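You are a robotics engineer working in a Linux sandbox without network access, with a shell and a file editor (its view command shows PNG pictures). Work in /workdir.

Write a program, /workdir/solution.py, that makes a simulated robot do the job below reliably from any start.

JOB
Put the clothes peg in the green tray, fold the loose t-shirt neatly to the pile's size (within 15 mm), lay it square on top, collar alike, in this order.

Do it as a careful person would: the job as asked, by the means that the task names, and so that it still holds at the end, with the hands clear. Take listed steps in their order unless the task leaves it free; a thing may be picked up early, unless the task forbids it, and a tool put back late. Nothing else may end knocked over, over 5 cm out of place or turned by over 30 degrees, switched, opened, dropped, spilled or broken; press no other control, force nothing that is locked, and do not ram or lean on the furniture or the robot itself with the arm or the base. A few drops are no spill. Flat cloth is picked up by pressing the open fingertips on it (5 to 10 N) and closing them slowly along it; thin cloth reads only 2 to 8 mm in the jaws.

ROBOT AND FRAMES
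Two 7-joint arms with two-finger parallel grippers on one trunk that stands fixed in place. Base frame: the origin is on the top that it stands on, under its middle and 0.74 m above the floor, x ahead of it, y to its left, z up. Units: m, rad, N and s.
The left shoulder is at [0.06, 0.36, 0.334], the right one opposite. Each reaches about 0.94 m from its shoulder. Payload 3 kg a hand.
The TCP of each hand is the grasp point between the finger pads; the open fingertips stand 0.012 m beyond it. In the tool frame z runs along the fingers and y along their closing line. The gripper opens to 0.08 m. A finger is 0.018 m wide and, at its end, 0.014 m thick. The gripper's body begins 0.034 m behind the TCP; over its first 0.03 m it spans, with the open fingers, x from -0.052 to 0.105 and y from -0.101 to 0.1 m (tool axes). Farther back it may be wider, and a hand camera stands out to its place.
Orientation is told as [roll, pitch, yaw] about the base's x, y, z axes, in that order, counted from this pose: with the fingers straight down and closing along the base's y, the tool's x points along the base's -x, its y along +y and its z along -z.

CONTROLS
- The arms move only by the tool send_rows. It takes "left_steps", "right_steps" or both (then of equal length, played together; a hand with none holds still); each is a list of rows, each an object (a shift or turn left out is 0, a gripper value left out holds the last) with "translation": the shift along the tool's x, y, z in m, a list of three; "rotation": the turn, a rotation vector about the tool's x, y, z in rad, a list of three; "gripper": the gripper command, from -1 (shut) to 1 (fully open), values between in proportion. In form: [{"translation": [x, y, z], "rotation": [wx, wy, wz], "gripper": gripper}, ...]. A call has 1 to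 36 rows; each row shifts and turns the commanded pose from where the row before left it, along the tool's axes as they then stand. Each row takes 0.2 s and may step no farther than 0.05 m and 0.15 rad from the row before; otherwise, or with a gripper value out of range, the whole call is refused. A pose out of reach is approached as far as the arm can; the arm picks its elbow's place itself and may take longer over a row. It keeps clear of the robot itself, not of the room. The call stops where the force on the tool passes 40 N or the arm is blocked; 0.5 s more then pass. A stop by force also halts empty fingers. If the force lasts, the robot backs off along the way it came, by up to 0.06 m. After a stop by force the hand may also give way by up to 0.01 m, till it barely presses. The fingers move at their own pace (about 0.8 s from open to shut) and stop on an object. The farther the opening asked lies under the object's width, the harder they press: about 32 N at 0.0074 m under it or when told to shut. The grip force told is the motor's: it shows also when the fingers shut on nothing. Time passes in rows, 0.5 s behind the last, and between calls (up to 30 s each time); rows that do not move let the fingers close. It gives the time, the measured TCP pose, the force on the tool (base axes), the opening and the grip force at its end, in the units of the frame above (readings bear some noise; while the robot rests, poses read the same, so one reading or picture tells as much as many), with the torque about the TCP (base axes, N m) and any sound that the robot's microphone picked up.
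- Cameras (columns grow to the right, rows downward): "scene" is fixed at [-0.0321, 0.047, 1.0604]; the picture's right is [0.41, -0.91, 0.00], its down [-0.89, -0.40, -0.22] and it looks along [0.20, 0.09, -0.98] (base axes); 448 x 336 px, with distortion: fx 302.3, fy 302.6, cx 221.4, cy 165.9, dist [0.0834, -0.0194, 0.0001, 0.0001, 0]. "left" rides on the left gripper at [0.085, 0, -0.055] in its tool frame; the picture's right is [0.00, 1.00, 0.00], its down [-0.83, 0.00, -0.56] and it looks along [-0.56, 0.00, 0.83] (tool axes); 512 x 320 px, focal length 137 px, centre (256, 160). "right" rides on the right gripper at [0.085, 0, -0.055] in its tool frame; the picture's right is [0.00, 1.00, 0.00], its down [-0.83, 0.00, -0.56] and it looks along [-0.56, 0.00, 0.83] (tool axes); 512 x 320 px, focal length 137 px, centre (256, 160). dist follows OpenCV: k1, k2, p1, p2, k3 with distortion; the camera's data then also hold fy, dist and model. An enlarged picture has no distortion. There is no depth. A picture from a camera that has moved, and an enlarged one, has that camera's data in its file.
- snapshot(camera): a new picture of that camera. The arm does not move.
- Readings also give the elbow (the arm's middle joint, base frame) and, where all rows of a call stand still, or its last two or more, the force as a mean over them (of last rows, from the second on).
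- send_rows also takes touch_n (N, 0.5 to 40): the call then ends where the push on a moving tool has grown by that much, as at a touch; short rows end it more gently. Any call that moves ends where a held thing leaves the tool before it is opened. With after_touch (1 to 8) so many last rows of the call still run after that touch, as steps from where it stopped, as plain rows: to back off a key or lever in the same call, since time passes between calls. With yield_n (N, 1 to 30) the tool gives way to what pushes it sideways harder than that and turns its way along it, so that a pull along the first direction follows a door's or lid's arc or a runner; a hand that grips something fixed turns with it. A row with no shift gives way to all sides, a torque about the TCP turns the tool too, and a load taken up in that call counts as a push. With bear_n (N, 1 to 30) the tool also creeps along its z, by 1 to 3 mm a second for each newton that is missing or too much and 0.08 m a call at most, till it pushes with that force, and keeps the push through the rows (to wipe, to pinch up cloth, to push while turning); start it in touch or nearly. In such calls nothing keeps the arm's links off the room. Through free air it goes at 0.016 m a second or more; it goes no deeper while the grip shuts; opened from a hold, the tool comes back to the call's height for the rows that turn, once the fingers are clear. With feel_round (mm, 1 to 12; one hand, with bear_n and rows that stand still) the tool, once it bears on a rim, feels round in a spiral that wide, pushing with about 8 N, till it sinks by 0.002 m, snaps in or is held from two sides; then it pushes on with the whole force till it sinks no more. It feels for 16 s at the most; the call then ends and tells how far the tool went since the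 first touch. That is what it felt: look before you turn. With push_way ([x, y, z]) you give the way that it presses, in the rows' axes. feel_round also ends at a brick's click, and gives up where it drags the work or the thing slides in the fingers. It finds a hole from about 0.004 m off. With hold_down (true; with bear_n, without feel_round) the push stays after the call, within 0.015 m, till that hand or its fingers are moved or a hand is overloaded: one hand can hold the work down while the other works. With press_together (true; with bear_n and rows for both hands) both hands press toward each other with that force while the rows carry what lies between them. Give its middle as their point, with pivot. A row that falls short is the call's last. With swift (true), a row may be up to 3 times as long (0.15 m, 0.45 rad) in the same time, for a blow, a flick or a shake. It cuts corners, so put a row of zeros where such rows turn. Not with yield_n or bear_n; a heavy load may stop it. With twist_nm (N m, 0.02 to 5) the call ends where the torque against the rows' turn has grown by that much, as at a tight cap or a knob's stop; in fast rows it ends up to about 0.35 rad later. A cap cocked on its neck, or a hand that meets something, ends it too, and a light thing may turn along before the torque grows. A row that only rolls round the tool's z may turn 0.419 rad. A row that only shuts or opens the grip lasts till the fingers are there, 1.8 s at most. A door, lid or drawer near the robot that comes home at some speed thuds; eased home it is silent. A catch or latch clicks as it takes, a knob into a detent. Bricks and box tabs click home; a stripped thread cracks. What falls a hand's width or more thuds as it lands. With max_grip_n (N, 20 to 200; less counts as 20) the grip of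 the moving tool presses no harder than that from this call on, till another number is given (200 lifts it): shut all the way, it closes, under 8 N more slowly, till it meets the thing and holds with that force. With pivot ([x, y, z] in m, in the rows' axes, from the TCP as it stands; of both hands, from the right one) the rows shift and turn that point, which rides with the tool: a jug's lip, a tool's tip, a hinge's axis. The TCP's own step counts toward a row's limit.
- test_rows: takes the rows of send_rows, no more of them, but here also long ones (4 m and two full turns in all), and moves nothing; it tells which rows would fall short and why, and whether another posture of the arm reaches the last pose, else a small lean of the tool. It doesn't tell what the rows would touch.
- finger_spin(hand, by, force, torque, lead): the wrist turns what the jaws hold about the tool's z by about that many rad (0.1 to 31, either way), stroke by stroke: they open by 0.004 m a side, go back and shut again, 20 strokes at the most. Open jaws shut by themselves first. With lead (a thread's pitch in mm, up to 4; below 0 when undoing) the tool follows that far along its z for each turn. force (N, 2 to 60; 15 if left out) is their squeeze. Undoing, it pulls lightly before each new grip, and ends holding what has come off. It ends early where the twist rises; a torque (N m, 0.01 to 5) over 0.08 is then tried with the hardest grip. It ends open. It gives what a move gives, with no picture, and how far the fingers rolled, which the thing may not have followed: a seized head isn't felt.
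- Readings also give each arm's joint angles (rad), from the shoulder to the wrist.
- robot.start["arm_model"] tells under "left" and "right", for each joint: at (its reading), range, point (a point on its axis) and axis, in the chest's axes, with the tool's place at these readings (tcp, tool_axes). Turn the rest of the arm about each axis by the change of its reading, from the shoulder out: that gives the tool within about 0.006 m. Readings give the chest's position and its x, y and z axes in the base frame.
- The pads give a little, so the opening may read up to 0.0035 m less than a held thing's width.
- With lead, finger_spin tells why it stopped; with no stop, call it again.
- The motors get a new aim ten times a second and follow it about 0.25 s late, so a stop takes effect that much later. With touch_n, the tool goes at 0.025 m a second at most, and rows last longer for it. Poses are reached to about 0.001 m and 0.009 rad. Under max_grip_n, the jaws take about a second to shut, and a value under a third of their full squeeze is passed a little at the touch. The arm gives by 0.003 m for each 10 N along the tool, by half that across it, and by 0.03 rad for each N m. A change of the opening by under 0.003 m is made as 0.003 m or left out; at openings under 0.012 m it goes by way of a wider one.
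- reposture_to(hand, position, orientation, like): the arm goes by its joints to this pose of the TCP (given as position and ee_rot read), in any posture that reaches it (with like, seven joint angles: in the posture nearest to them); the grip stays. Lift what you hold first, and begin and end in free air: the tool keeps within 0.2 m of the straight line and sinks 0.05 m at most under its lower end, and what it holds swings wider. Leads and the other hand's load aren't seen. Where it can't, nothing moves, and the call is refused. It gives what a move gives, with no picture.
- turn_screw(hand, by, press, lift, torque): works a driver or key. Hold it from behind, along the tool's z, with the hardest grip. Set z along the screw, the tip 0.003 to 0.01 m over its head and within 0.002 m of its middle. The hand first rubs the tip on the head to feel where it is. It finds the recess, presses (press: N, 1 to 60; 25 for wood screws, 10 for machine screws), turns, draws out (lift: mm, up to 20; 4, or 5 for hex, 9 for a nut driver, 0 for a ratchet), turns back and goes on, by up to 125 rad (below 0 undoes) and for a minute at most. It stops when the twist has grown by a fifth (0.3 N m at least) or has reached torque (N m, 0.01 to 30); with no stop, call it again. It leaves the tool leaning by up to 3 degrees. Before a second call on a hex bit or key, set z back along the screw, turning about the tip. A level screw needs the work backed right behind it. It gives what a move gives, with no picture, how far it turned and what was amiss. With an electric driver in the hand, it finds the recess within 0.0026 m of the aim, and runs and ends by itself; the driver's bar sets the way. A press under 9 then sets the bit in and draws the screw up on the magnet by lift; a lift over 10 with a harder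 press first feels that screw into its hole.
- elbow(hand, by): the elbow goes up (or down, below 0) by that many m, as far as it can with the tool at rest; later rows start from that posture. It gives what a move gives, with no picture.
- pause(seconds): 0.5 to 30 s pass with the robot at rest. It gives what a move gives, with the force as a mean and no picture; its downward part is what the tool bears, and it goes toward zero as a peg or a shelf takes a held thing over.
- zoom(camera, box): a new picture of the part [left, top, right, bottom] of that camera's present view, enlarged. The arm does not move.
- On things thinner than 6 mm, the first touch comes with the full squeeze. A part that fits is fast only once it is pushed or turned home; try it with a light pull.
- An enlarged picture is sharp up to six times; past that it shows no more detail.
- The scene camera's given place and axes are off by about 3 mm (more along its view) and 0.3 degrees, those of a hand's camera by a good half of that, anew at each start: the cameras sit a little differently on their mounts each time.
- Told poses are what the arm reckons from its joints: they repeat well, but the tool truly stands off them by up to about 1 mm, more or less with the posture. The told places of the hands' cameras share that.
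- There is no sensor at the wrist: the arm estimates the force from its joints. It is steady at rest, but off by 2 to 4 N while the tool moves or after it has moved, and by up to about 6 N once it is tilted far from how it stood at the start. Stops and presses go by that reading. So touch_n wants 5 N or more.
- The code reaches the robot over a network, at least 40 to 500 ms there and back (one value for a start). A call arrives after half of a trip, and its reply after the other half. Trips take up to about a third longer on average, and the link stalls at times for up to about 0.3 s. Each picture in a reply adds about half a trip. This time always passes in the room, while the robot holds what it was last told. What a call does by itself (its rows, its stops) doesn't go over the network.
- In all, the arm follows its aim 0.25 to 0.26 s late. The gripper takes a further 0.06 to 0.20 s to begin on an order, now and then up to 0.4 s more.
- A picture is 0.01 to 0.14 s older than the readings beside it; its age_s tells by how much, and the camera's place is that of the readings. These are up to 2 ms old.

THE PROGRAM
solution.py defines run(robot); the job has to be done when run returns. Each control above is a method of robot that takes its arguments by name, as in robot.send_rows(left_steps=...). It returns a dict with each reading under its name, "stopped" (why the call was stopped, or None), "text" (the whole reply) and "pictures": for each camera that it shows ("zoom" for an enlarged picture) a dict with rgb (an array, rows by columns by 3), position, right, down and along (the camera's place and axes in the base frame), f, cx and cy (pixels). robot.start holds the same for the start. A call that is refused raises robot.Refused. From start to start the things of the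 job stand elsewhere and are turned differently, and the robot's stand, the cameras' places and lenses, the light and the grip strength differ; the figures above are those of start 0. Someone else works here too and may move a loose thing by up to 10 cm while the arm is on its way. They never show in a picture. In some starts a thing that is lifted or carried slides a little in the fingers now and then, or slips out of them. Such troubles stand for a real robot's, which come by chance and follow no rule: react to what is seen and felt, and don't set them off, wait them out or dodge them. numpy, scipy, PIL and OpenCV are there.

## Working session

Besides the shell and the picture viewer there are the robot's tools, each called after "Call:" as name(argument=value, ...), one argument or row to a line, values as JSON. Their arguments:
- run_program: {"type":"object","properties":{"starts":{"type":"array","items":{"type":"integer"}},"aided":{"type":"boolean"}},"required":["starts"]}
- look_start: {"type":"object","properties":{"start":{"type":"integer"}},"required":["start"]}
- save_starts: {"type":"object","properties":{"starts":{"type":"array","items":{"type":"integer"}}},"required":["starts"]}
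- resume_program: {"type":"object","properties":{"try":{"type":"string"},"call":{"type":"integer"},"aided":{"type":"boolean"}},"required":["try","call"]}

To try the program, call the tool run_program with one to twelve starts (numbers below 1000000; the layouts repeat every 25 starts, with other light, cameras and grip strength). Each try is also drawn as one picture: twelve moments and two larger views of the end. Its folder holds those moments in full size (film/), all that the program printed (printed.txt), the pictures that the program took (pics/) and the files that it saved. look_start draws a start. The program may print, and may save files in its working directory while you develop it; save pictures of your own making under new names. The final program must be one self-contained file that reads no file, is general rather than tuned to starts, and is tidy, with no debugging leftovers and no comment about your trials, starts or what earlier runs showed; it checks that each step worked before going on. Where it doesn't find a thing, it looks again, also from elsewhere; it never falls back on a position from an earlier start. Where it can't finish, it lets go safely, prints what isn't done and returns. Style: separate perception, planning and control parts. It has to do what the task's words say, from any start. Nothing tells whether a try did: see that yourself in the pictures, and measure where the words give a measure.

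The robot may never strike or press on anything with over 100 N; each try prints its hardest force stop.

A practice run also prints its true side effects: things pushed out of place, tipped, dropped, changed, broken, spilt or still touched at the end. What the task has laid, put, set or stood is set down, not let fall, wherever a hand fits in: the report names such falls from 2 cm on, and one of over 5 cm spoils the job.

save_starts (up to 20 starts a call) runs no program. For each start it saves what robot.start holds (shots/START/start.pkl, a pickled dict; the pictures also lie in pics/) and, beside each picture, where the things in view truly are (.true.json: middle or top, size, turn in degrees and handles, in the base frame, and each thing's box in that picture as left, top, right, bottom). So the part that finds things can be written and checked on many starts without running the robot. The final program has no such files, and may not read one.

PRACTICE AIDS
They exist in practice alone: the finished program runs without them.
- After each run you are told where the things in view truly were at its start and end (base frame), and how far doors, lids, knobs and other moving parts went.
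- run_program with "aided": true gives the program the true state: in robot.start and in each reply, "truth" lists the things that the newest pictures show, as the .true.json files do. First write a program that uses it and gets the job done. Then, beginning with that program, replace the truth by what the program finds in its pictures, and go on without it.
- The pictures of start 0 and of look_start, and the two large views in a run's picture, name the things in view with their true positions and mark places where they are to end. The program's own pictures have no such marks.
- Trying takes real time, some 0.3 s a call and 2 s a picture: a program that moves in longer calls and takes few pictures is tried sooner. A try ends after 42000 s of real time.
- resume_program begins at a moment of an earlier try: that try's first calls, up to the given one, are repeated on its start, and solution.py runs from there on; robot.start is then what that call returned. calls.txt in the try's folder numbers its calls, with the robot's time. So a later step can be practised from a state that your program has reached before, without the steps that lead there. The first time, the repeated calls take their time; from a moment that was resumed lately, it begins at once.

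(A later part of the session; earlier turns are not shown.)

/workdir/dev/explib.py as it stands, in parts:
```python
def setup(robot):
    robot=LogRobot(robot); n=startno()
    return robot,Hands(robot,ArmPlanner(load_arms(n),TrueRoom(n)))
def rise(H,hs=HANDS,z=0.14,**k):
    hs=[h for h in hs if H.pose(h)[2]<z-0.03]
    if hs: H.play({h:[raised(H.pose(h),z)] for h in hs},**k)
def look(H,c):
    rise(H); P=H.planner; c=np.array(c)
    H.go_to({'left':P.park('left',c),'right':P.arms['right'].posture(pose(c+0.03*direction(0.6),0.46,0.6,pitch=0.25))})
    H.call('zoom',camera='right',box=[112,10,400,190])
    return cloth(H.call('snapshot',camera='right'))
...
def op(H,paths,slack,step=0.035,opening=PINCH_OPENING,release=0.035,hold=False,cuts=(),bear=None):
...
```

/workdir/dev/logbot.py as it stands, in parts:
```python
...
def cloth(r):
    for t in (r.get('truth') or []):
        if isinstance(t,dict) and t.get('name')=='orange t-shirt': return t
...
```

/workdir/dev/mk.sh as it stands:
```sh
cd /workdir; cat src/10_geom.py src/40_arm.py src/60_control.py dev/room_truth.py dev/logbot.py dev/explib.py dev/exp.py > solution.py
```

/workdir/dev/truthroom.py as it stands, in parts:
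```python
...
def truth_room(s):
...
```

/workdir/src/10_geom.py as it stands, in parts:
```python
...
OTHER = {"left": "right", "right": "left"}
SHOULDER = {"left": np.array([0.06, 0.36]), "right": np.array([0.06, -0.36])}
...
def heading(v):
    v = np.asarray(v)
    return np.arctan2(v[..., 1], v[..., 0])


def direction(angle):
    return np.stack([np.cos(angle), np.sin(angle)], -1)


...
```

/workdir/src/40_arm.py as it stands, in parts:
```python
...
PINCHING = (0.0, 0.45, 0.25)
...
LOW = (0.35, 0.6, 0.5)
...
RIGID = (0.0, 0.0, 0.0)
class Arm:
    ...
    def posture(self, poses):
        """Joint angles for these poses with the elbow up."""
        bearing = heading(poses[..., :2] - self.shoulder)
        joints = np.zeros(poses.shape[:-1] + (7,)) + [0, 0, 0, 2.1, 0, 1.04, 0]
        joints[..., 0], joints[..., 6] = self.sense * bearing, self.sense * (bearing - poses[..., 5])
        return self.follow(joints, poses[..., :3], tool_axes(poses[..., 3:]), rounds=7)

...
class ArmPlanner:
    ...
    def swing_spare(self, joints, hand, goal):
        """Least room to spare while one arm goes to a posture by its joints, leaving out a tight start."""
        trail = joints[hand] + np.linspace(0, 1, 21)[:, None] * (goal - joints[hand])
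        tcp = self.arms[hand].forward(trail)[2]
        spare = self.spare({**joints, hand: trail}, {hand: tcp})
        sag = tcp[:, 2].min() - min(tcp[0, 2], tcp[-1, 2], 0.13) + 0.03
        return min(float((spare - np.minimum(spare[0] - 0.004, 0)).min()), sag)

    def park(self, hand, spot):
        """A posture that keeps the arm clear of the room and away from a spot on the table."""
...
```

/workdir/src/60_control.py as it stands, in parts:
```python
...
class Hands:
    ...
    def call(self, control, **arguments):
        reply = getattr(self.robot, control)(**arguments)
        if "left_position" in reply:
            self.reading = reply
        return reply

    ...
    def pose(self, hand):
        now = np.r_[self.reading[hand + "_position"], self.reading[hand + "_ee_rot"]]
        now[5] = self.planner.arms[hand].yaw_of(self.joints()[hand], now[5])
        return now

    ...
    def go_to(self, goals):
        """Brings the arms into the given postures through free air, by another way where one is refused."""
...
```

```bash
cd /workdir && ls runs dev old && cat dev/expB.py dev/tv.py dev/util.py dev/truthroom.py && cat runs/018_start55/calls.txt | tail -30 && tail -30 runs/018_start55/log.txt
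```

```text
dev:
__pycache__
base.py
exp.py
expB.py
explib.py
fake.py
fk55.py
kin.py
logbot.py
m0.png
m18.png
m9.png
mini.py
mk.sh
mont.py
room_truth.py
t1.py
t2.py
t3.py
t4.py
t5.py
truthroom.py
tv.py
util.py

old:
10_geom.py
40_arm.py
mini.py

runs:
002_start1
004_start0
005_start1
005_start21
005_start4
005_start5
006_start5
007_start105
007_start130
007_start155
007_start180
007_start30
007_start5
007_start55
007_start80
008_start105
008_start130
008_start155
008_start180
008_start30
008_start5
008_start55
008_start80
009_start55
010_start55
011_start55
012_start55
013_start0
013_start1
013_start5
014_start55
015_start55
016_start55
017_start55
018_start55
def run(robot):
    robot,H=setup(robot)
    t=cloth(H.call('snapshot',camera='scene')); oc=np.array(t['own_corners'])[:,:2]
    hl,hr=(oc[0],oc[1]) if oc[0,1]>oc[1,1] else (oc[1],oc[0])
    u=unit(hl-hr); n=left_of(u)
    gl,gr=hl-0.017*u+0.015*n,hr+0.017*u+0.015*n
    y=heading(u); h=dist(gl,gr)/2-0.003
    pts=[(0.42,0.25),(0.30,0.47),(0.14,0.47),(0.14,0.44),(0.50,0.10),(0.59,0.025)]
    op(H,{'left':[pose(gl,0.015,y)]+[pose((x,h+0.02),z,1.57) for x,z in pts],'right':[pose(gr,0.015,y)]+[pose((x,-h+0.02),z,1.57) for x,z in pts]},[PINCHING,ALOFT,ALOFT,ALOFT,ALOFT,LOW,SETTING_DOWN],cuts=[4])
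    look(H,(0.38,0.02))
import sys; sys.path.insert(0,'/workdir/dev')
from util import *
cx,cy,half=map(float,sys.argv[1:4]); N=int(sys.argv[4]); ims=[]; res=2*half/N
for f in sys.argv[5:]:
    p=loadpic(f); im=topview(p,cx-half,cx+half,cy-half,cy+half,res,0.004)[:,:,::-1].copy()
    for g in np.arange(-1,1,0.05):
        r=int((cx+half-g)/res); c=int((cy+half-g)/res)
        if 0<r<N: cv2.line(im,(0,r),(8,r),(255,0,0),1); cv2.putText(im,'%.2f'%g,(10,r+4),0,0.35,(255,0,0),1)
        if 0<c<N: cv2.line(im,(c,0),(c,8),(255,0,0),1); cv2.putText(im,'%.2f'%g,(c-12,20),0,0.35,(255,0,0),1)
        for h in np.arange(-1,1,0.05): cv2.circle(im,(int((cy+half-h)/res),r),1,(255,0,0),-1)
    ims.append(im)
cv2.imwrite('/workdir/dev/a.png',grid(ims,min(len(ims),max(1,1600//N))))
import pickle, numpy as np, cv2, json
def project(p, P):
    P=np.asarray(P,float)
    d=P-np.asarray(p['position'])
    z=d@np.asarray(p['along']); x=d@np.asarray(p['right'])/z; y=d@np.asarray(p['down'])/z
    if p.get('dist') is not None:
        k1,k2,p1,p2,k3=p['dist']; r2=x*x+y*y; s=1+k1*r2+k2*r2*r2+k3*r2**3
        x,y=x*s+2*p1*x*y+p2*(r2+2*x*x), y*s+p1*(r2+2*y*y)+2*p2*x*y
        z=np.where(r2>2.0,-1,z)
    u=p['cx']+p['f']*x; v=p['cy']+p.get('fy',p['f'])*y
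    return np.where(z>0,u,-1e4),np.where(z>0,v,-1e4)
def topview(p,x0=-0.4,x1=1.0,y0=-0.9,y1=0.9,res=0.002,z=0):
    xs=np.arange(x1,x0,-res); ys=np.arange(y1,y0,-res)
    X,Y=np.meshgrid(xs,ys,indexing='ij')
    u,v=project(p,np.stack([X,Y,np.full_like(X,z)],-1))
    return cv2.remap(p['rgb'],u.astype('f4'),v.astype('f4'),cv2.INTER_CUBIC)
def loadpic(path):
    p=json.load(open(path.replace('.png','.json'))); p['rgb']=cv2.imread(path)[:,:,::-1].copy(); return p
def grid(ims,n):
    h=max(i.shape[0] for i in ims); w=max(i.shape[1] for i in ims)
    ims=[np.pad(i,((0,h-i.shape[0]),(0,w-i.shape[1]),(0,0))) for i in ims]
    ims=ims+[np.zeros_like(ims[0])]*((-len(ims))%n)
    return np.vstack([np.hstack(ims[i:i+n]) for i in range(0,len(ims),n)])
import json, numpy as np
def truth_room(s):
    t=json.load(open(f'/workdir/shots/{s%25}/pics/000_scene.true.json'))['things']
    for c in ('left','right'):
        t+=json.load(open(f'/workdir/shots/{s%25}/pics/000_{c}.true.json'))['things']
    g=lambda n:[x for x in t if x['name']==n and 'centre' in x]
    pile=max(g('folded orange t-shirt'),key=lambda x:x['centre'][2])
    if s%25==5: sign=dict(centre=[-0.015,0.63,0],yaw=90)
    elif s%25==15: sign=None
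    else: sign=g('price sign')[0]
    if sign is None: sign=g('price sign')[0] if g('price sign') else dict(centre=[0.833,-0.326,0],yaw=-45)
    a=np.radians(sign['yaw']); along=np.array([np.cos(a),np.sin(a)]); back=np.array([-along[1],along[0]])
    c=np.array(sign['centre'][:2])
    return dict(along=along,back=back,front_t=c@back-0.635,back_t=c@back+0.12,s0=c@along+0.36-1.45,s1=c@along+0.36,
        sign=c,pile=pile,tray=g('green tray')[0],peg=g('clothes peg')[0],heap=g('orange t-shirt')[0])
if __name__=='__main__':
    for s in range(25):
        r=truth_room(s); f=lambda x:np.round([np.array(x['centre'][:2])@r['along'],np.array(x['centre'][:2])@r['back']],2)
        print(s,r['along'].round(2),'front %.3f back %.3f'%(r['front_t'],r['back_t']),'pile',f(r['pile']),round(r['pile']['yaw']-np.degrees(np.arctan2(*r['along'][::-1]))),'tray',f(r['tray']),'heap',f(r['heap']))
35 94.4 s send_rows
36 95.7 s send_rows
37 98.2 s send_rows
38 101.5 s send_rows
39 101.7 s snapshot
40 107.5 s send_rows
41 108.9 s send_rows
42 113.2 s reposture_to
43 115.9 s reposture_to
44 116.1 s zoom
45 116.4 s snapshot
46 120.5 s reposture_to
47 124.3 s reposture_to
48 126.6 s send_rows
49 128.1 s send_rows
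50 135.1 s send_rows
51 138.4 s send_rows
52 138.6 s snapshot
53 144.8 s send_rows
54 146.1 s send_rows
55 149.6 s reposture_to
56 152.2 s reposture_to
57 156.4 s reposture_to
58 159.1 s reposture_to
59 161.2 s send_rows
60 162.4 s send_rows
61 164.9 s send_rows
62 170.0 s send_rows
63 171.3 s send_rows
64 174.0 s send_rows
#1 reposture_to left cpu 0.5 real 2.9s t=156.4 stop=None
    left p=[0.6032, 0.1555, 0.1297] rot=[-0.049, -0.267, -1.47] F=[2.5, -0.2, 2.0] w=0.0254 g=0.1 J=[0.251, 0.382, 0.073, 2.142, 0.431, 0.597, -1.513]
#2 reposture_to right cpu 0.0 real 1.8s t=159.1 stop=None
    right p=[0.603, -0.1047, 0.1298] rot=[-0.005, -0.167, 1.379] F=[-1.9, 0.4, 0.8] w=0.0247 g=0.1 J=[0.361, 0.412, 0.065, 2.107, 0.215, 0.532, -1.14]
#3 send_rows 3 cpu 0.0 real 1.7s t=161.2 stop=None
    left p=[0.6029, 0.0889, 0.0551] rot=[0.007, -0.145, -1.543] F=[0.7, -0.3, -0.8] w=0.0254 g=0.1 J=[0.178, 0.614, 0.264, 2.039, -0.047, 0.442, -1.114]
    right p=[0.6026, -0.0373, 0.0545] rot=[0.005, -0.159, 1.449] F=[-1.4, 0.0, 1.0] w=0.0247 g=0.1 J=[0.438, 0.644, 0.089, 1.951, 0.175, 0.466, -1.094]
    cloth [[0.606, 0.052, 0.025], [0.609, -0.011, 0.019], [0.339, 0.003, 0.02], [0.316, 0.052, 0.019]] neck [0.198, 0.017, 0.015] open 0.47 top 0.045
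#4 send_rows 3 cpu 0.0 real 15.2s t=162.4 stop=None
    left p=[0.6037, 0.0876, 0.0173] rot=[0.004, -0.142, -1.543] F=[-0.1, 0.1, 6.8] w=0.0254 g=0.5 J=[0.176, 0.71, 0.26, 2.0, -0.101, 0.393, -1.08]
    right p=[0.6037, -0.0367, 0.0171] rot=[-0.002, -0.166, 1.45] F=[-1.7, -1.4, 2.9] w=0.0247 g=0.2 J=[0.429, 0.731, 0.099, 1.922, 0.176, 0.398, -1.11]
    cloth [[0.607, 0.053, 0.023], [0.61, -0.013, 0.015], [0.339, 0.003, 0.02], [0.316, 0.052, 0.019]] neck [0.198, 0.017, 0.015] open 0.47 top 0.045
#5 send_rows 5 cpu 0.0 real 37.3s t=164.9 stop=None
    left p=[0.6039, 0.0875, 0.0176] rot=[0.002, -0.142, -1.543] F=[0.2, 0.2, 4.4] w=0.0018 g=37.2 J=[0.176, 0.71, 0.26, 1.998, -0.101, 0.396, -1.079]
    right p=[0.6035, -0.0361, 0.0172] rot=[-0.005, -0.167, 1.454] F=[-0.6, -0.2, 3.0] w=0.002 g=40.8 J=[0.429, 0.731, 0.099, 1.925, 0.175, 0.391, -1.11]
    cloth [[0.613, 0.049, 0.022], [0.609, -0.012, 0.022], [0.344, 0.001, 0.02], [0.322, 0.052, 0.019]] neck [0.201, 0.02, 0.014] open 0.47 top 0.045
held ['left', 'right']
#6 send_rows 17 cpu 0.4 real 57.3s t=170.0 stop=None
    left p=[0.2204, 0.0876, 0.0495] rot=[-0.119, -0.202, -1.414] F=[2.0, -1.7, -0.5] w=0.0018 g=37.1 J=[-0.026, 0.328, 1.035, 2.981, 0.536, -0.168, -0.995]
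    right p=[0.2199, -0.0358, 0.0488] rot=[0.136, -0.215, 1.532] F=[0.4, -1.3, -0.3] w=0.0018 g=41.4 J=[0.501, 0.284, 0.698, 2.759, 1.136, 0.026, -1.517]
    cloth [[0.219, 0.05, 0.052], [0.215, -0.008, 0.05], [0.332, -0.004, 0.022], [0.314, 0.055, 0.017]] neck [0.201, 0.02, 0.015] open 0.24 top 0.066
ok True
#7 send_rows 1 cpu 0.0 real 14.7s t=171.3 stop=None
    left p=[0.2206, 0.0876, 0.0491] rot=[-0.12, -0.203, -1.414] F=[1.9, -1.4, -0.7] w=0.0248 g=0.1 J=[-0.026, 0.33, 1.031, 2.981, 0.536, -0.168, -0.997]
    right p=[0.2203, -0.0358, 0.0492] rot=[0.133, -0.218, 1.531] F=[-0.4, -1.4, 0.9] w=0.0248 g=0.1 J=[0.485, 0.288, 0.716, 2.758, 1.161, 0.014, -1.538]
    cloth [[0.207, 0.048, 0.026], [0.212, -0.009, 0.033], [0.334, -0.003, 0.02], [0.316, 0.055, 0.017]] neck [0.201, 0.019, 0.015] open 0.25 top 0.064
#8 send_rows 6 cpu 0.0 real 24.2s t=174.0 stop=None
    left p=[0.2201, 0.1556, 0.1502] rot=[-0.258, 0.25, -1.468] F=[-0.8, 0.6, -2.4] w=0.0248 g=0.0 J=[-1.663, 0.403, 2.443, 2.915, -0.229, 0.913, -0.396]
    right p=[0.2212, -0.1047, 0.1499] rot=[0.342, -0.149, 1.665] F=[1.3, 1.6, -1.3] w=0.0248 g=0.1 J=[0.421, -0.318, 0.504, 2.897, 0.716, 0.812, -1.374]
    cloth [[0.207, 0.047, 0.008], [0.21, -0.007, 0.026], [0.334, -0.003, 0.02], [0.316, 0.055, 0.017]] neck [0.201, 0.019, 0.015] open 0.25 top 0.058
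```

View /workdir/start0/pics/000_scene.png

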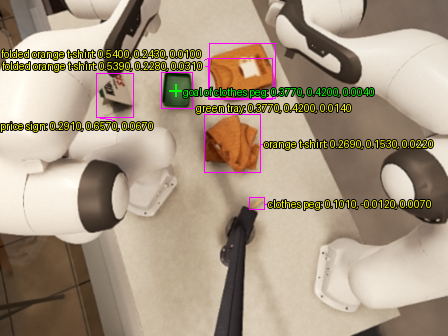

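```bash
cd /workdir && sed -i 's/min(tcp\[0, 2\], tcp\[-1, 2\], 0.13) + 0.03/min(tcp[0, 2], tcp[-1, 2], 0.13) + 0.04/' src/40_arm.py && sed -i 's/def rise(H,hs=HANDS,z=0.14/def rise(H,hs=HANDS,z=0.2/' dev/explib.py && cat > dev/exp.py <<'EOF'
def run(robot):
    robot,H=setup(robot); A=np.array
    look(H,(0.33,0.02))
    H.go_to({'right':H.planner.park('right',A([0.4,0.1]))})
EOF
sh dev/mk.sh; python - <<'EOF'
import sys; sys.path.insert(0,'/workdir/dev')
from truthroom import *
print(truth_room(5)['pile'])
EOF
```

```text
{'name': 'folded orange t-shirt', 'centre': [0.473, 0.506, 0.031], 'size': [0.189, 0.229, 0.021], 'yaw': 91.0, 'tilt': 0, 'foot_top_z': [0.021, 0.042], 'box': [140, 6, 202, 48]}
```

Call:
resume_program(
  try="018_start55",
  call=64,
  aided=true,
)

```text
start 55: the program ran to its end; ended at 188 s after 6 calls; force stops 0; side effects: none; picture: runs/019_start55/film.png
truly, at the start (base frame, m): clothes peg middle [0.226, -0.018, 0.007], turned -17.0 degrees; green tray top [0.161, 0.589, 0.004], turned -179.0 degrees; orange t-shirt middle [0.403, 0.226, 0.022], its own corners (two of the hem, then the upper outer ends) [[0.438, 0.27, 0.003], [0.402, 0.219, 0.002], [0.346, 0.267, 0.001], [0.494, 0.143, 0.002]], the middle of its top edge [0.378, 0.174, 0.002], 22% lying open; folded orange t-shirt middle [0.473, 0.506, 0.031], turned 91.0 degrees; folded orange t-shirt middle [0.462, 0.514, 0.01], turned 88.0 degrees; green tray middle [0.161, 0.589, 0.014], turned 91.0 degrees
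truly, at the end (base frame, m): clothes peg middle [0.205, 0.007, 0.007], turned -9.0 degrees; green tray top [0.161, 0.589, 0.004], turned -179.0 degrees; orange t-shirt middle [0.312, 0.024, 0.017], its own corners (two of the hem, then the upper outer ends) [[0.207, 0.047, 0.008], [0.21, -0.007, 0.026], [0.334, -0.003, 0.02], [0.316, 0.055, 0.017]], the middle of its top edge [0.201, 0.019, 0.015], 25% lying open; folded orange t-shirt middle [0.473, 0.506, 0.031], turned 91.0 degrees; folded orange t-shirt middle [0.462, 0.514, 0.01], turned 88.0 degrees; green tray middle [0.161, 0.589, 0.014], turned 91.0 degrees; scroll middle [0.436, -0.914, 0.016], turned 160.0 degrees; scroll middle [0.355, -0.914, 0.016], turned -60.0 degrees; scroll middle [0.274, -0.914, 0.016], turned 80.0 degrees
```

```bash
cd /workdir && ls runs/019_start55/pics runs/019_start55/film; tail -8 runs/019_start55/calls.txt; python dev/tv.py 0.32 0.02 0.2 700 runs/019_start55/pics/*zoom*.png
```

```text
runs/019_start55/film:
00_150s.png
01_150s.png
02_159s.png
03_159s.png
04_159s.png
05_170s.png
06_170s.png
07_181s.png
08_181s.png
09_181s.png
10_188s.png
11_188s.png

runs/019_start55/pics:
098_zoom.json
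098_zoom.png
099_right.json
099_right.png
63 171.3 s send_rows
64 174.0 s send_rows
65 175.9 s send_rows
66 180.8 s reposture_to
67 183.8 s reposture_to
68 184.0 s zoom
69 184.3 s snapshot
70 187.7 s reposture_to
```

View /workdir/dev/a.png

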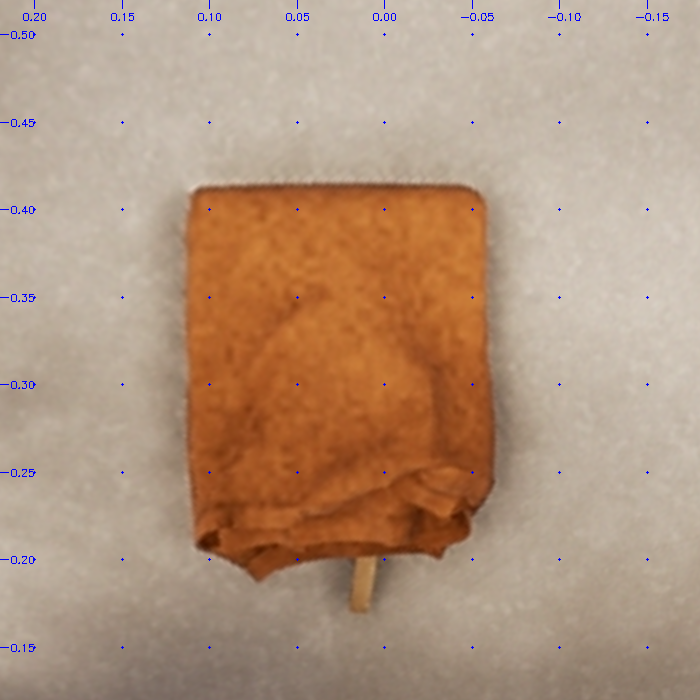

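View /workdir/runs/019_start55/film.png

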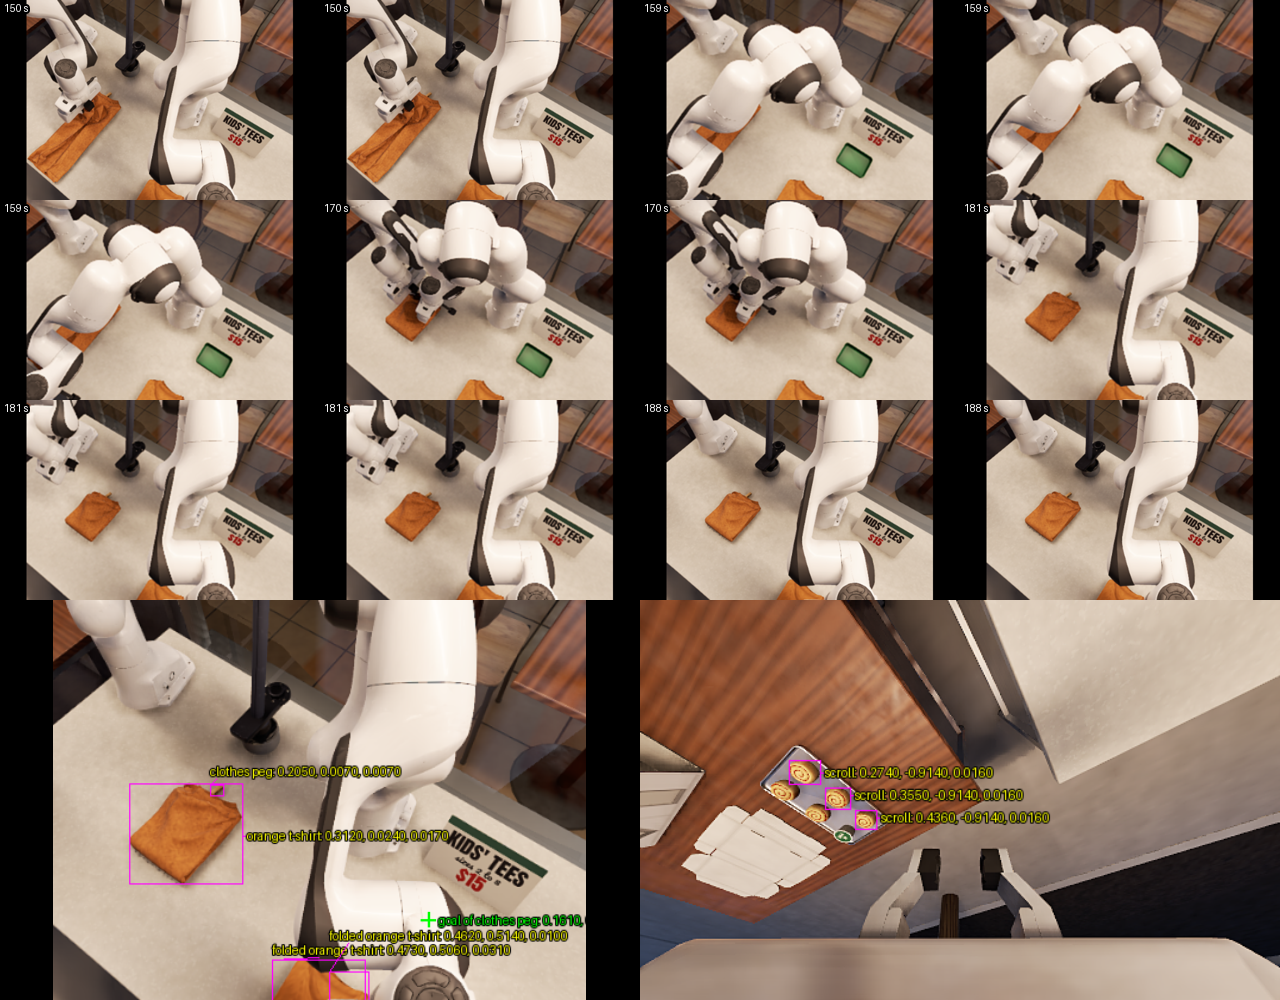

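```bash
cd /workdir && cat >> dev/explib.py <<'EOF'
def look2(H,c,hand,yaw=None):
    rise(H); P=H.planner; c=np.array(c); yaw=heading(c-SHOULDER[hand]) if yaw is None else yaw
    H.go_to({OTHER[hand]:P.park(OTHER[hand],c),hand:P.arms[hand].posture(pose(c+0.03*direction(yaw),0.46,yaw,pitch=0.25))})
    H.call('zoom',camera=hand,box=[112,10,400,190])
    return cloth(H.call('snapshot',camera=hand))
EOF
cat > dev/exp.py <<'EOF'
def run(robot):
    robot,H=setup(robot); A=np.array
    g=A([0.397,0.027]); pc=A([0.473,0.506]); y0=-1.57; y1=y0+math.pi
    path=[pose(g,0.017,y0),pose(g+[-0.06,0],0.15,y0),pose(g+[-0.12,0],0.30,y0),pose((0.45,0.25),0.33,(y0+y1)/2),pose(pc+[-0.10,0],0.33,y1),pose(pc+[-0.11,0],0.27,y1),
          pose(pc+[-0.02,0],0.22,y1),pose(pc+[0.065,0],0.14,y1),pose(pc+[0.105,0],0.075,y1)]
    path=[p-[0,0,0,0,0,0] for p in path]
    op(H,{'left':path},[PINCHING,LOW,LOW,LOW,LOW,LOW,LOW,LOW,RIGID],opening=0.035,release=0.03,step=0.03,cuts=[3,5,7])
    look2(H,pc,'left')
EOF
sh dev/mk.sh
```

```text
(no output)
```

Call:
resume_program(
  try="019_start55",
  call=70,
  aided=true,
)

```text
start 55: the program ran to its end; ended at 219 s after 17 calls; force stops 0; side effects: none; picture: runs/020_start55/film.png
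truly, at the start (base frame, m): clothes peg middle [0.226, -0.018, 0.007], turned -17.0 degrees; green tray top [0.161, 0.589, 0.004], turned -179.0 degrees; orange t-shirt middle [0.403, 0.226, 0.022], its own corners (two of the hem, then the upper outer ends) [[0.438, 0.27, 0.003], [0.402, 0.219, 0.002], [0.346, 0.267, 0.001], [0.494, 0.143, 0.002]], the middle of its top edge [0.378, 0.174, 0.002], 22% lying open; folded orange t-shirt middle [0.473, 0.506, 0.031], turned 91.0 degrees; folded orange t-shirt middle [0.462, 0.514, 0.01], turned 88.0 degrees; green tray middle [0.161, 0.589, 0.014], turned 91.0 degrees
truly, at the end (base frame, m): clothes peg middle [0.205, 0.007, 0.007], turned -9.0 degrees; green tray top [0.161, 0.589, 0.004], turned -179.0 degrees; orange t-shirt middle [0.479, 0.514, 0.061], its own corners (two of the hem, then the upper outer ends) [[0.423, 0.522, 0.049], [0.429, 0.546, 0.047], [0.488, 0.561, 0.066], [0.379, 0.42, 0.036]], the middle of its top edge [0.39, 0.522, 0.043], 27% lying open; folded orange t-shirt middle [0.473, 0.506, 0.031], turned 91.0 degrees
```

```bash
cd /workdir && cat runs/020_start55/log.txt | cut -c1-200; python dev/tv.py 0.47 0.5 0.2 700 runs/020_start55/pics/*zoom*.png
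```

```text
route spare 0.026
#1 reposture_to left cpu 0.1 real 2.0s t=191.2 stop=None
    left p=[0.3975, 0.0264, 0.1314] rot=[0.002, 0.129, -1.588] F=[-1.6, 1.2, -0.7] w=0.0248 g=0.1 J=[0.723, 0.175, 0.073, 2.421, -0.176, 0.644, -0.648]
#2 send_rows 2 cpu 0.0 real 2.0s t=192.3 stop=None
    left p=[0.3962, 0.027, 0.0572] rot=[-0.002, 0.002, -1.576] F=[-0.5, -0.9, -1.5] w=0.0347 g=0.0 J=[0.7, 0.351, 0.068, 2.468, -0.075, 0.326, -0.74]
    cloth [[0.207, 0.047, 0.008], [0.21, -0.007, 0.026], [0.334, -0.003, 0.02], [0.316, 0.055, 0.017]] neck [0.201, 0.019, 0.015] open 0.25 top 0.058
#3 send_rows 3 cpu 0.0 real 7.8s t=193.6 stop=None
    left p=[0.3983, 0.0264, 0.0197] rot=[0.002, 0.007, -1.576] F=[0.4, -0.3, 6.4] w=0.0349 g=0.1 J=[0.719, 0.464, 0.044, 2.433, -0.105, 0.248, -0.716]
    cloth [[0.212, 0.046, 0.007], [0.218, -0.003, 0.029], [0.337, -0.003, 0.015], [0.316, 0.055, 0.016]] neck [0.201, 0.02, 0.015] open 0.24 top 0.061
#4 send_rows 5 cpu 0.0 real 26.9s t=196.0 stop=None
    left p=[0.3986, 0.0261, 0.0195] rot=[0.002, 0.009, -1.572] F=[3.1, 0.0, 4.5] w=0.0052 g=29.4 J=[0.719, 0.466, 0.044, 2.429, -0.105, 0.251, -0.714]
    cloth [[0.218, 0.048, 0.008], [0.225, 0.0, 0.027], [0.342, -0.003, 0.015], [0.322, 0.055, 0.015]] neck [0.205, 0.02, 0.014] open 0.24 top 0.062
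held ['left']
#5 send_rows 11 cpu 0.0 real 25.8s t=198.9 stop=None
    left p=[0.2758, 0.0285, 0.2972] rot=[0.017, -0.03, -1.592] F=[0.1, 0.8, -1.3] w=0.005 g=28.6 J=[0.817, -0.45, 0.175, 2.627, 0.098, 0.925, -0.675]
    cloth [[0.208, -0.002, 0.082], [0.244, -0.004, 0.105], [0.264, -0.006, 0.205], [0.252, 0.11, 0.047]] neck [0.262, 0.001, 0.068] open 0.14 top 0.304
ok True
#6 snapshot scene cpu 0.0 real 1.7s t=None stop=None
#7 send_rows 32 cpu 0.0 real 51.2s t=206.3 stop=None
    left p=[0.3734, 0.5058, 0.3273] rot=[0.014, 0.03, 1.573] F=[0.9, -0.9, 0.0] w=0.0043 g=26.3 J=[-0.368, -0.62, -0.072, 2.665, -0.023, 1.121, 1.157]
    cloth [[0.415, 0.541, 0.108], [0.398, 0.536, 0.128], [0.378, 0.543, 0.23], [0.387, 0.446, 0.072]] neck [0.378, 0.537, 0.096] open 0.13 top 0.33
ok True
#8 snapshot scene cpu 0.0 real 2.0s t=None stop=None
#9 send_rows 6 cpu 0.0 real 23.2s t=209.3 stop=None
    left p=[0.4531, 0.5062, 0.2218] rot=[0.009, 0.124, 1.562] F=[-0.2, 0.2, -0.6] w=0.0043 g=26.2 J=[-0.283, -0.187, -0.106, 2.585, 0.126, 0.803, 1.084]
    cloth [[0.419, 0.524, 0.043], [0.412, 0.536, 0.044], [0.436, 0.552, 0.106], [0.377, 0.418, 0.034]] neck [0.38, 0.52, 0.043] open 0.16 top 0.224
ok True
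#10 snapshot scene cpu 0.0 real 2.2s t=None stop=None
#11 send_rows 7 cpu 0.0 real 22.2s t=211.6 stop=None
    left p=[0.5784, 0.5058, 0.0746] rot=[-0.003, -0.002, 1.569] F=[-1.2, 0.7, -1.3] w=0.0045 g=26.4 J=[-0.204, 0.424, -0.065, 2.257, 0.058, 0.459, 1.255]
    cloth [[0.425, 0.522, 0.052], [0.43, 0.546, 0.049], [0.491, 0.56, 0.064], [0.379, 0.42, 0.036]] neck [0.39, 0.521, 0.046] open 0.26 top 0.098
ok True
#12 send_rows 1 cpu 0.0 real 11.1s t=212.9 stop=None
    left p=[0.5782, 0.5058, 0.0747] rot=[-0.003, -0.002, 1.569] F=[-0.6, 0.8, -1.6] w=0.0304 g=0.0 J=[-0.204, 0.422, -0.065, 2.258, 0.058, 0.457, 1.255]
    cloth [[0.423, 0.522, 0.049], [0.429, 0.546, 0.047], [0.488, 0.561, 0.066], [0.379, 0.42, 0.036]] neck [0.39, 0.522, 0.043] open 0.27 top 0.1
#13 send_rows 3 cpu 0.0 real 9.8s t=215.0 stop=None
    left p=[0.5785, 0.5058, 0.1741] rot=[-0.028, 0.197, 1.606] F=[-0.9, -0.9, -0.2] w=0.0304 g=0.0 J=[-0.309, 0.216, -0.007, 2.229, 0.293, 0.747, 1.072]
    cloth [[0.423, 0.522, 0.049], [0.429, 0.546, 0.047], [0.488, 0.561, 0.066], [0.379, 0.42, 0.036]] neck [0.39, 0.522, 0.043] open 0.27 top 0.1
#14 reposture_to left cpu 0.0 real 1.6s t=217.3 stop=None
    left p=[0.5011, 0.5164, 0.4597] rot=[0.002, 0.253, 0.339] F=[-0.8, -0.1, 0.2] w=0.0304 g=0.0 J=[-0.33, -0.124, -0.009, 1.845, -0.003, 1.674, 0.0]
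#15 reposture_to right cpu 0.0 real 0.9s t=218.7 stop=None
    right p=[0.4463, -0.5231, 0.2999] rot=[0.002, 0.0, -0.402] F=[-1.7, -0.7, 1.3] w=0.0248 g=0.1 J=[-0.403, -0.349, 0.003, 2.529, 0.003, 0.96, 0.0]
#16 zoom left cpu 0.0 real 0.5s t=None stop=None
#17 snapshot left cpu 0.0 real 0.5s t=None stop=None
```

View /workdir/dev/a.png

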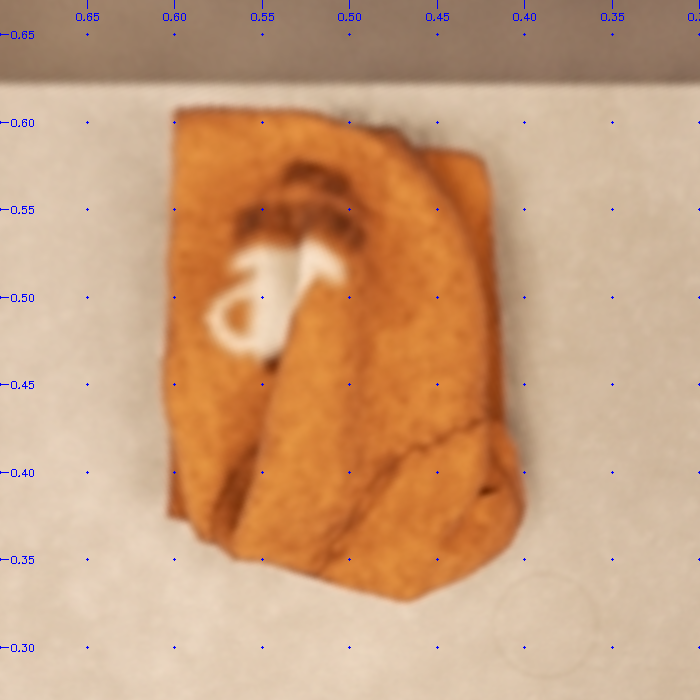

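View /workdir/runs/020_start55/film.png

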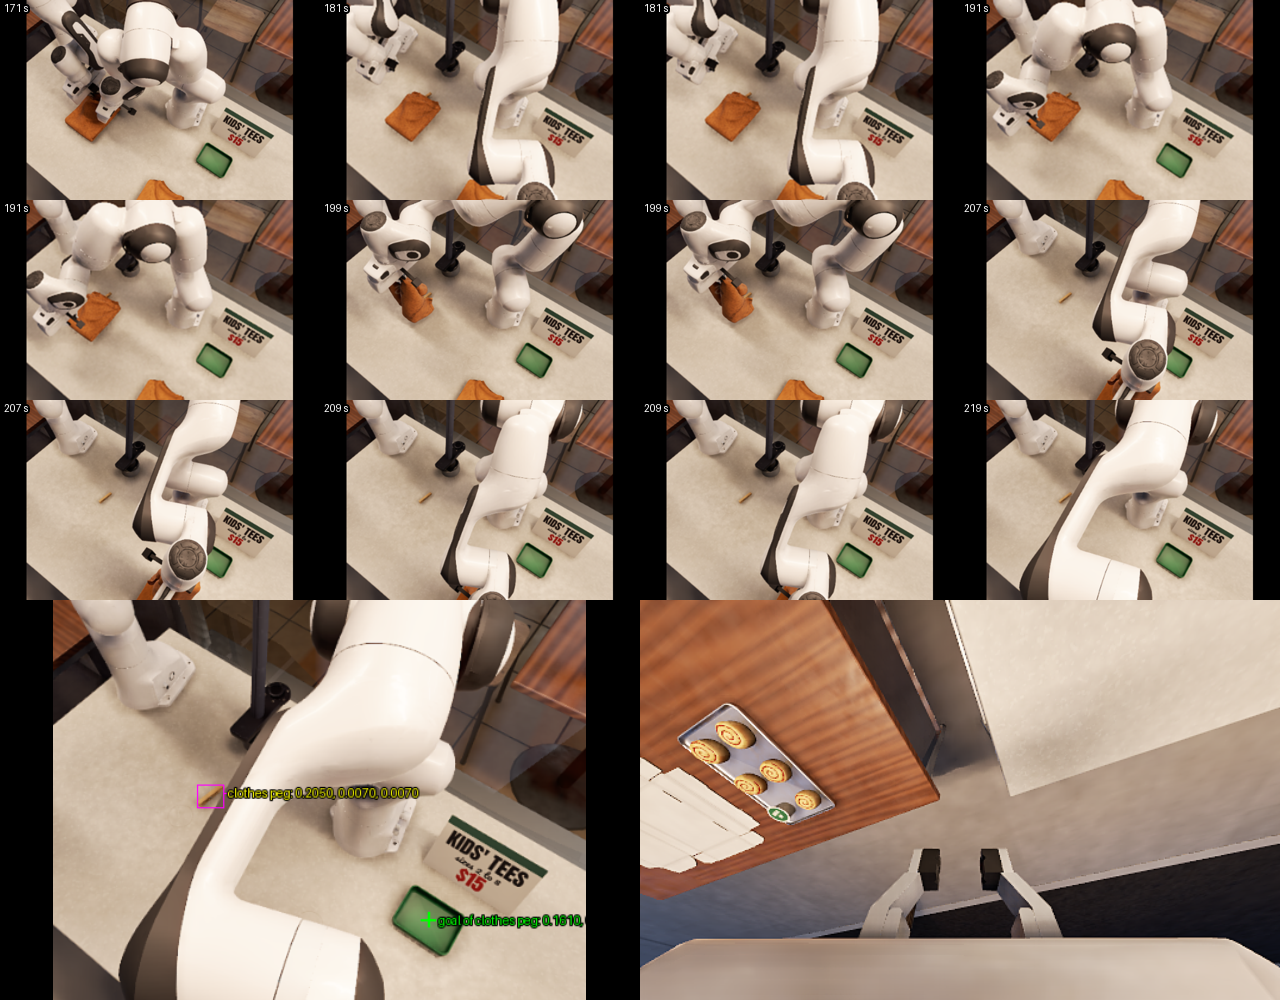

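```bash
cd /workdir && python dev/truthroom.py; ls runs/017_start55/pics; python dev/tv.py 0.40 0.02 0.26 800 $(ls runs/017_start55/pics/*zoom*.png | tail -1)
```

```text
0 [0.71 0.71] front -0.376 back 0.379 pile [ 0.54 -0.22] -3 tray [0.56 0.03] heap [ 0.3  -0.08]
1 [ 0.71 -0.71] front -0.276 back 0.479 pile [ 0.73 -0.1 ] 18 tray [0.62 0.14] heap [0.43 0.03]
2 [0.71 0.71] front -0.377 back 0.378 pile [ 0.59 -0.24] 1 tray [0.74 0.01] heap [ 0.37 -0.06]
3 [0.71 0.71] front -0.376 back 0.379 pile [ 0.59 -0.21] -9 tray [0.52 0.04] heap [ 0.23 -0.08]
4 [ 0.71 -0.71] front -0.276 back 0.479 pile [ 0.79 -0.09] -4 tray [0.7 0.2] heap [ 0.45 -0.04]
5 [0. 1.] front -0.620 back 0.135 pile [ 0.51 -0.47] 1 tray [ 0.59 -0.16] heap [ 0.23 -0.4 ]
6 [0.71 0.71] front -0.376 back 0.379 pile [ 0.49 -0.17] 3 tray [0.58 0.08] heap [ 0.24 -0.13]
7 [0.71 0.71] front -0.377 back 0.378 pile [ 0.73 -0.22] -6 tray [0.6  0.12] heap [ 0.4  -0.08]
8 [0.71 0.71] front -0.377 back 0.378 pile [ 0.72 -0.21] 15 tray [0.59 0.06] heap [ 0.41 -0.12]
9 [0.71 0.71] front -0.377 back 0.378 pile [ 0.67 -0.18] 12 tray [0.69 0.11] heap [ 0.4  -0.12]
10 [0.71 0.71] front -0.377 back 0.378 pile [ 0.71 -0.22] -10 tray [0.57 0.06] heap [ 0.4  -0.17]
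11 [0.71 0.71] front -0.377 back 0.378 pile [ 0.6  -0.22] -4 tray [0.64 0.06] heap [ 0.41 -0.1 ]
12 [0.71 0.71] front -0.376 back 0.379 pile [ 0.57 -0.19] 14 tray [0.64 0.06] heap [ 0.25 -0.09]
13 [0.71 0.71] front -0.377 back 0.378 pile [ 0.73 -0.2 ] 21 tray [0.66 0.1 ] heap [ 0.35 -0.14]
14 [0.71 0.71] front -0.377 back 0.378 pile [ 0.74 -0.2 ] 16 tray [0.59 0.1 ] heap [ 0.4  -0.08]
15 [ 0.71 -0.71] front -0.276 back 0.479 pile [ 0.76 -0.13] 5 tray [0.64 0.22] heap [ 0.48 -0.01]
16 [0.71 0.71] front -0.377 back 0.378 pile [ 0.68 -0.18] -17 tray [0.64 0.08] heap [ 0.42 -0.12]
17 [0.71 0.71] front -0.377 back 0.378 pile [ 0.64 -0.19] 13 tray [0.62 0.11] heap [ 0.38 -0.04]
18 [0.71 0.71] front -0.377 back 0.378 pile [ 0.66 -0.18] -20 tray [0.71 0.09] heap [ 0.38 -0.15]
19 [0.71 0.71] front -0.377 back 0.378 pile [ 0.72 -0.21] 19 tray [0.6  0.08] heap [ 0.42 -0.15]
20 [0.71 0.71] front -0.376 back 0.379 pile [ 0.56 -0.2 ] -9 tray [0.62 0.06] heap [ 0.23 -0.11]
21 [ 0.71 -0.71] front -0.276 back 0.479 pile [ 0.76 -0.09] -14 tray [0.72 0.21] heap [0.49 0.01]
22 [0.71 0.71] front -0.377 back 0.378 pile [ 0.7  -0.23] 9 tray [0.59 0.03] heap [ 0.37 -0.15]
23 [ 0.71 -0.71] front -0.276 back 0.479 pile [ 0.53 -0.08] -1 tray [0.59 0.15] heap [0.31 0.06]
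24 [ 0.71 -0.71] front -0.276 back 0.479 pile [ 0.51 -0.11] -2 tray [0.47 0.12] heap [0.21 0.02]ls: cannot access 'runs/017_start55/pics': No such file or directory
ls: cannot access 'runs/017_start55/pics/*zoom*.png': No such file or directory
Traceback (most recent call last):
  File "/workdir/dev/tv.py", line 12, in <module>
    cv2.imwrite('/workdir/dev/a.png',grid(ims,min(len(ims),max(1,1600//N))))
                                     ~~~~^^^^^^^^^^^^^^^^^^^^^^^^^^^^^^^^^^
  File "/workdir/dev/util.py", line 20, in grid
    h=max(i.shape[0] for i in ims); w=max(i.shape[1] for i in ims)
ValueError: max() iterable argument is empty
```

View /workdir/dev/a.png

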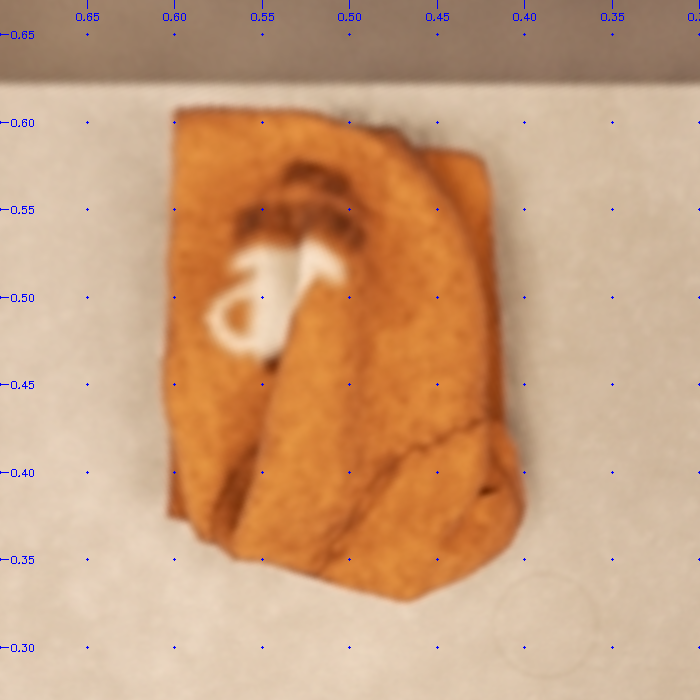

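```bash
cd /workdir && for r in 015 016 017 018; do echo $r; ls runs/${r}_start55 runs/${r}_start55/pics 2>/dev/null | tr '\n' ' '; echo; tail -2 runs/${r}_start55/calls.txt; done; python dev/tv.py 0.40 0.02 0.26 780 $(ls runs/015_start55/pics/*zoom*.png | tail -1) $(ls runs/016_start55/pics/*zoom*.png | tail -1)
```

```text
015
runs/015_start55: calls.txt film film.png log.txt pics printed.txt solution.py  runs/015_start55/pics: 056_left.json 056_left.png 063_zoom.json 063_zoom.png 064_right.json 064_right.png 074_left.json 074_left.png 080_zoom.json 080_zoom.png 081_right.json 081_right.png 
57 152.3 s zoom
58 152.6 s snapshot
016
runs/016_start55: calls.txt film film.png log.txt pics printed.txt solution.py  runs/016_start55/pics: 048_scene.json 048_scene.png 057_scene.json 057_scene.png 058_left.json 058_left.png 061_left.json 061_left.png 067_zoom.json 067_zoom.png 068_right.json 068_right.png 
48 114.8 s zoom
49 115.0 s snapshot
017
runs/017_start55: calls.txt film film.png log.txt printed.txt solution.py 
65 170.9 s reposture_to
66 172.2 s reposture_to
018
runs/018_start55: calls.txt film film.png log.txt printed.txt solution.py 
63 171.3 s send_rows
64 174.0 s send_rows
```

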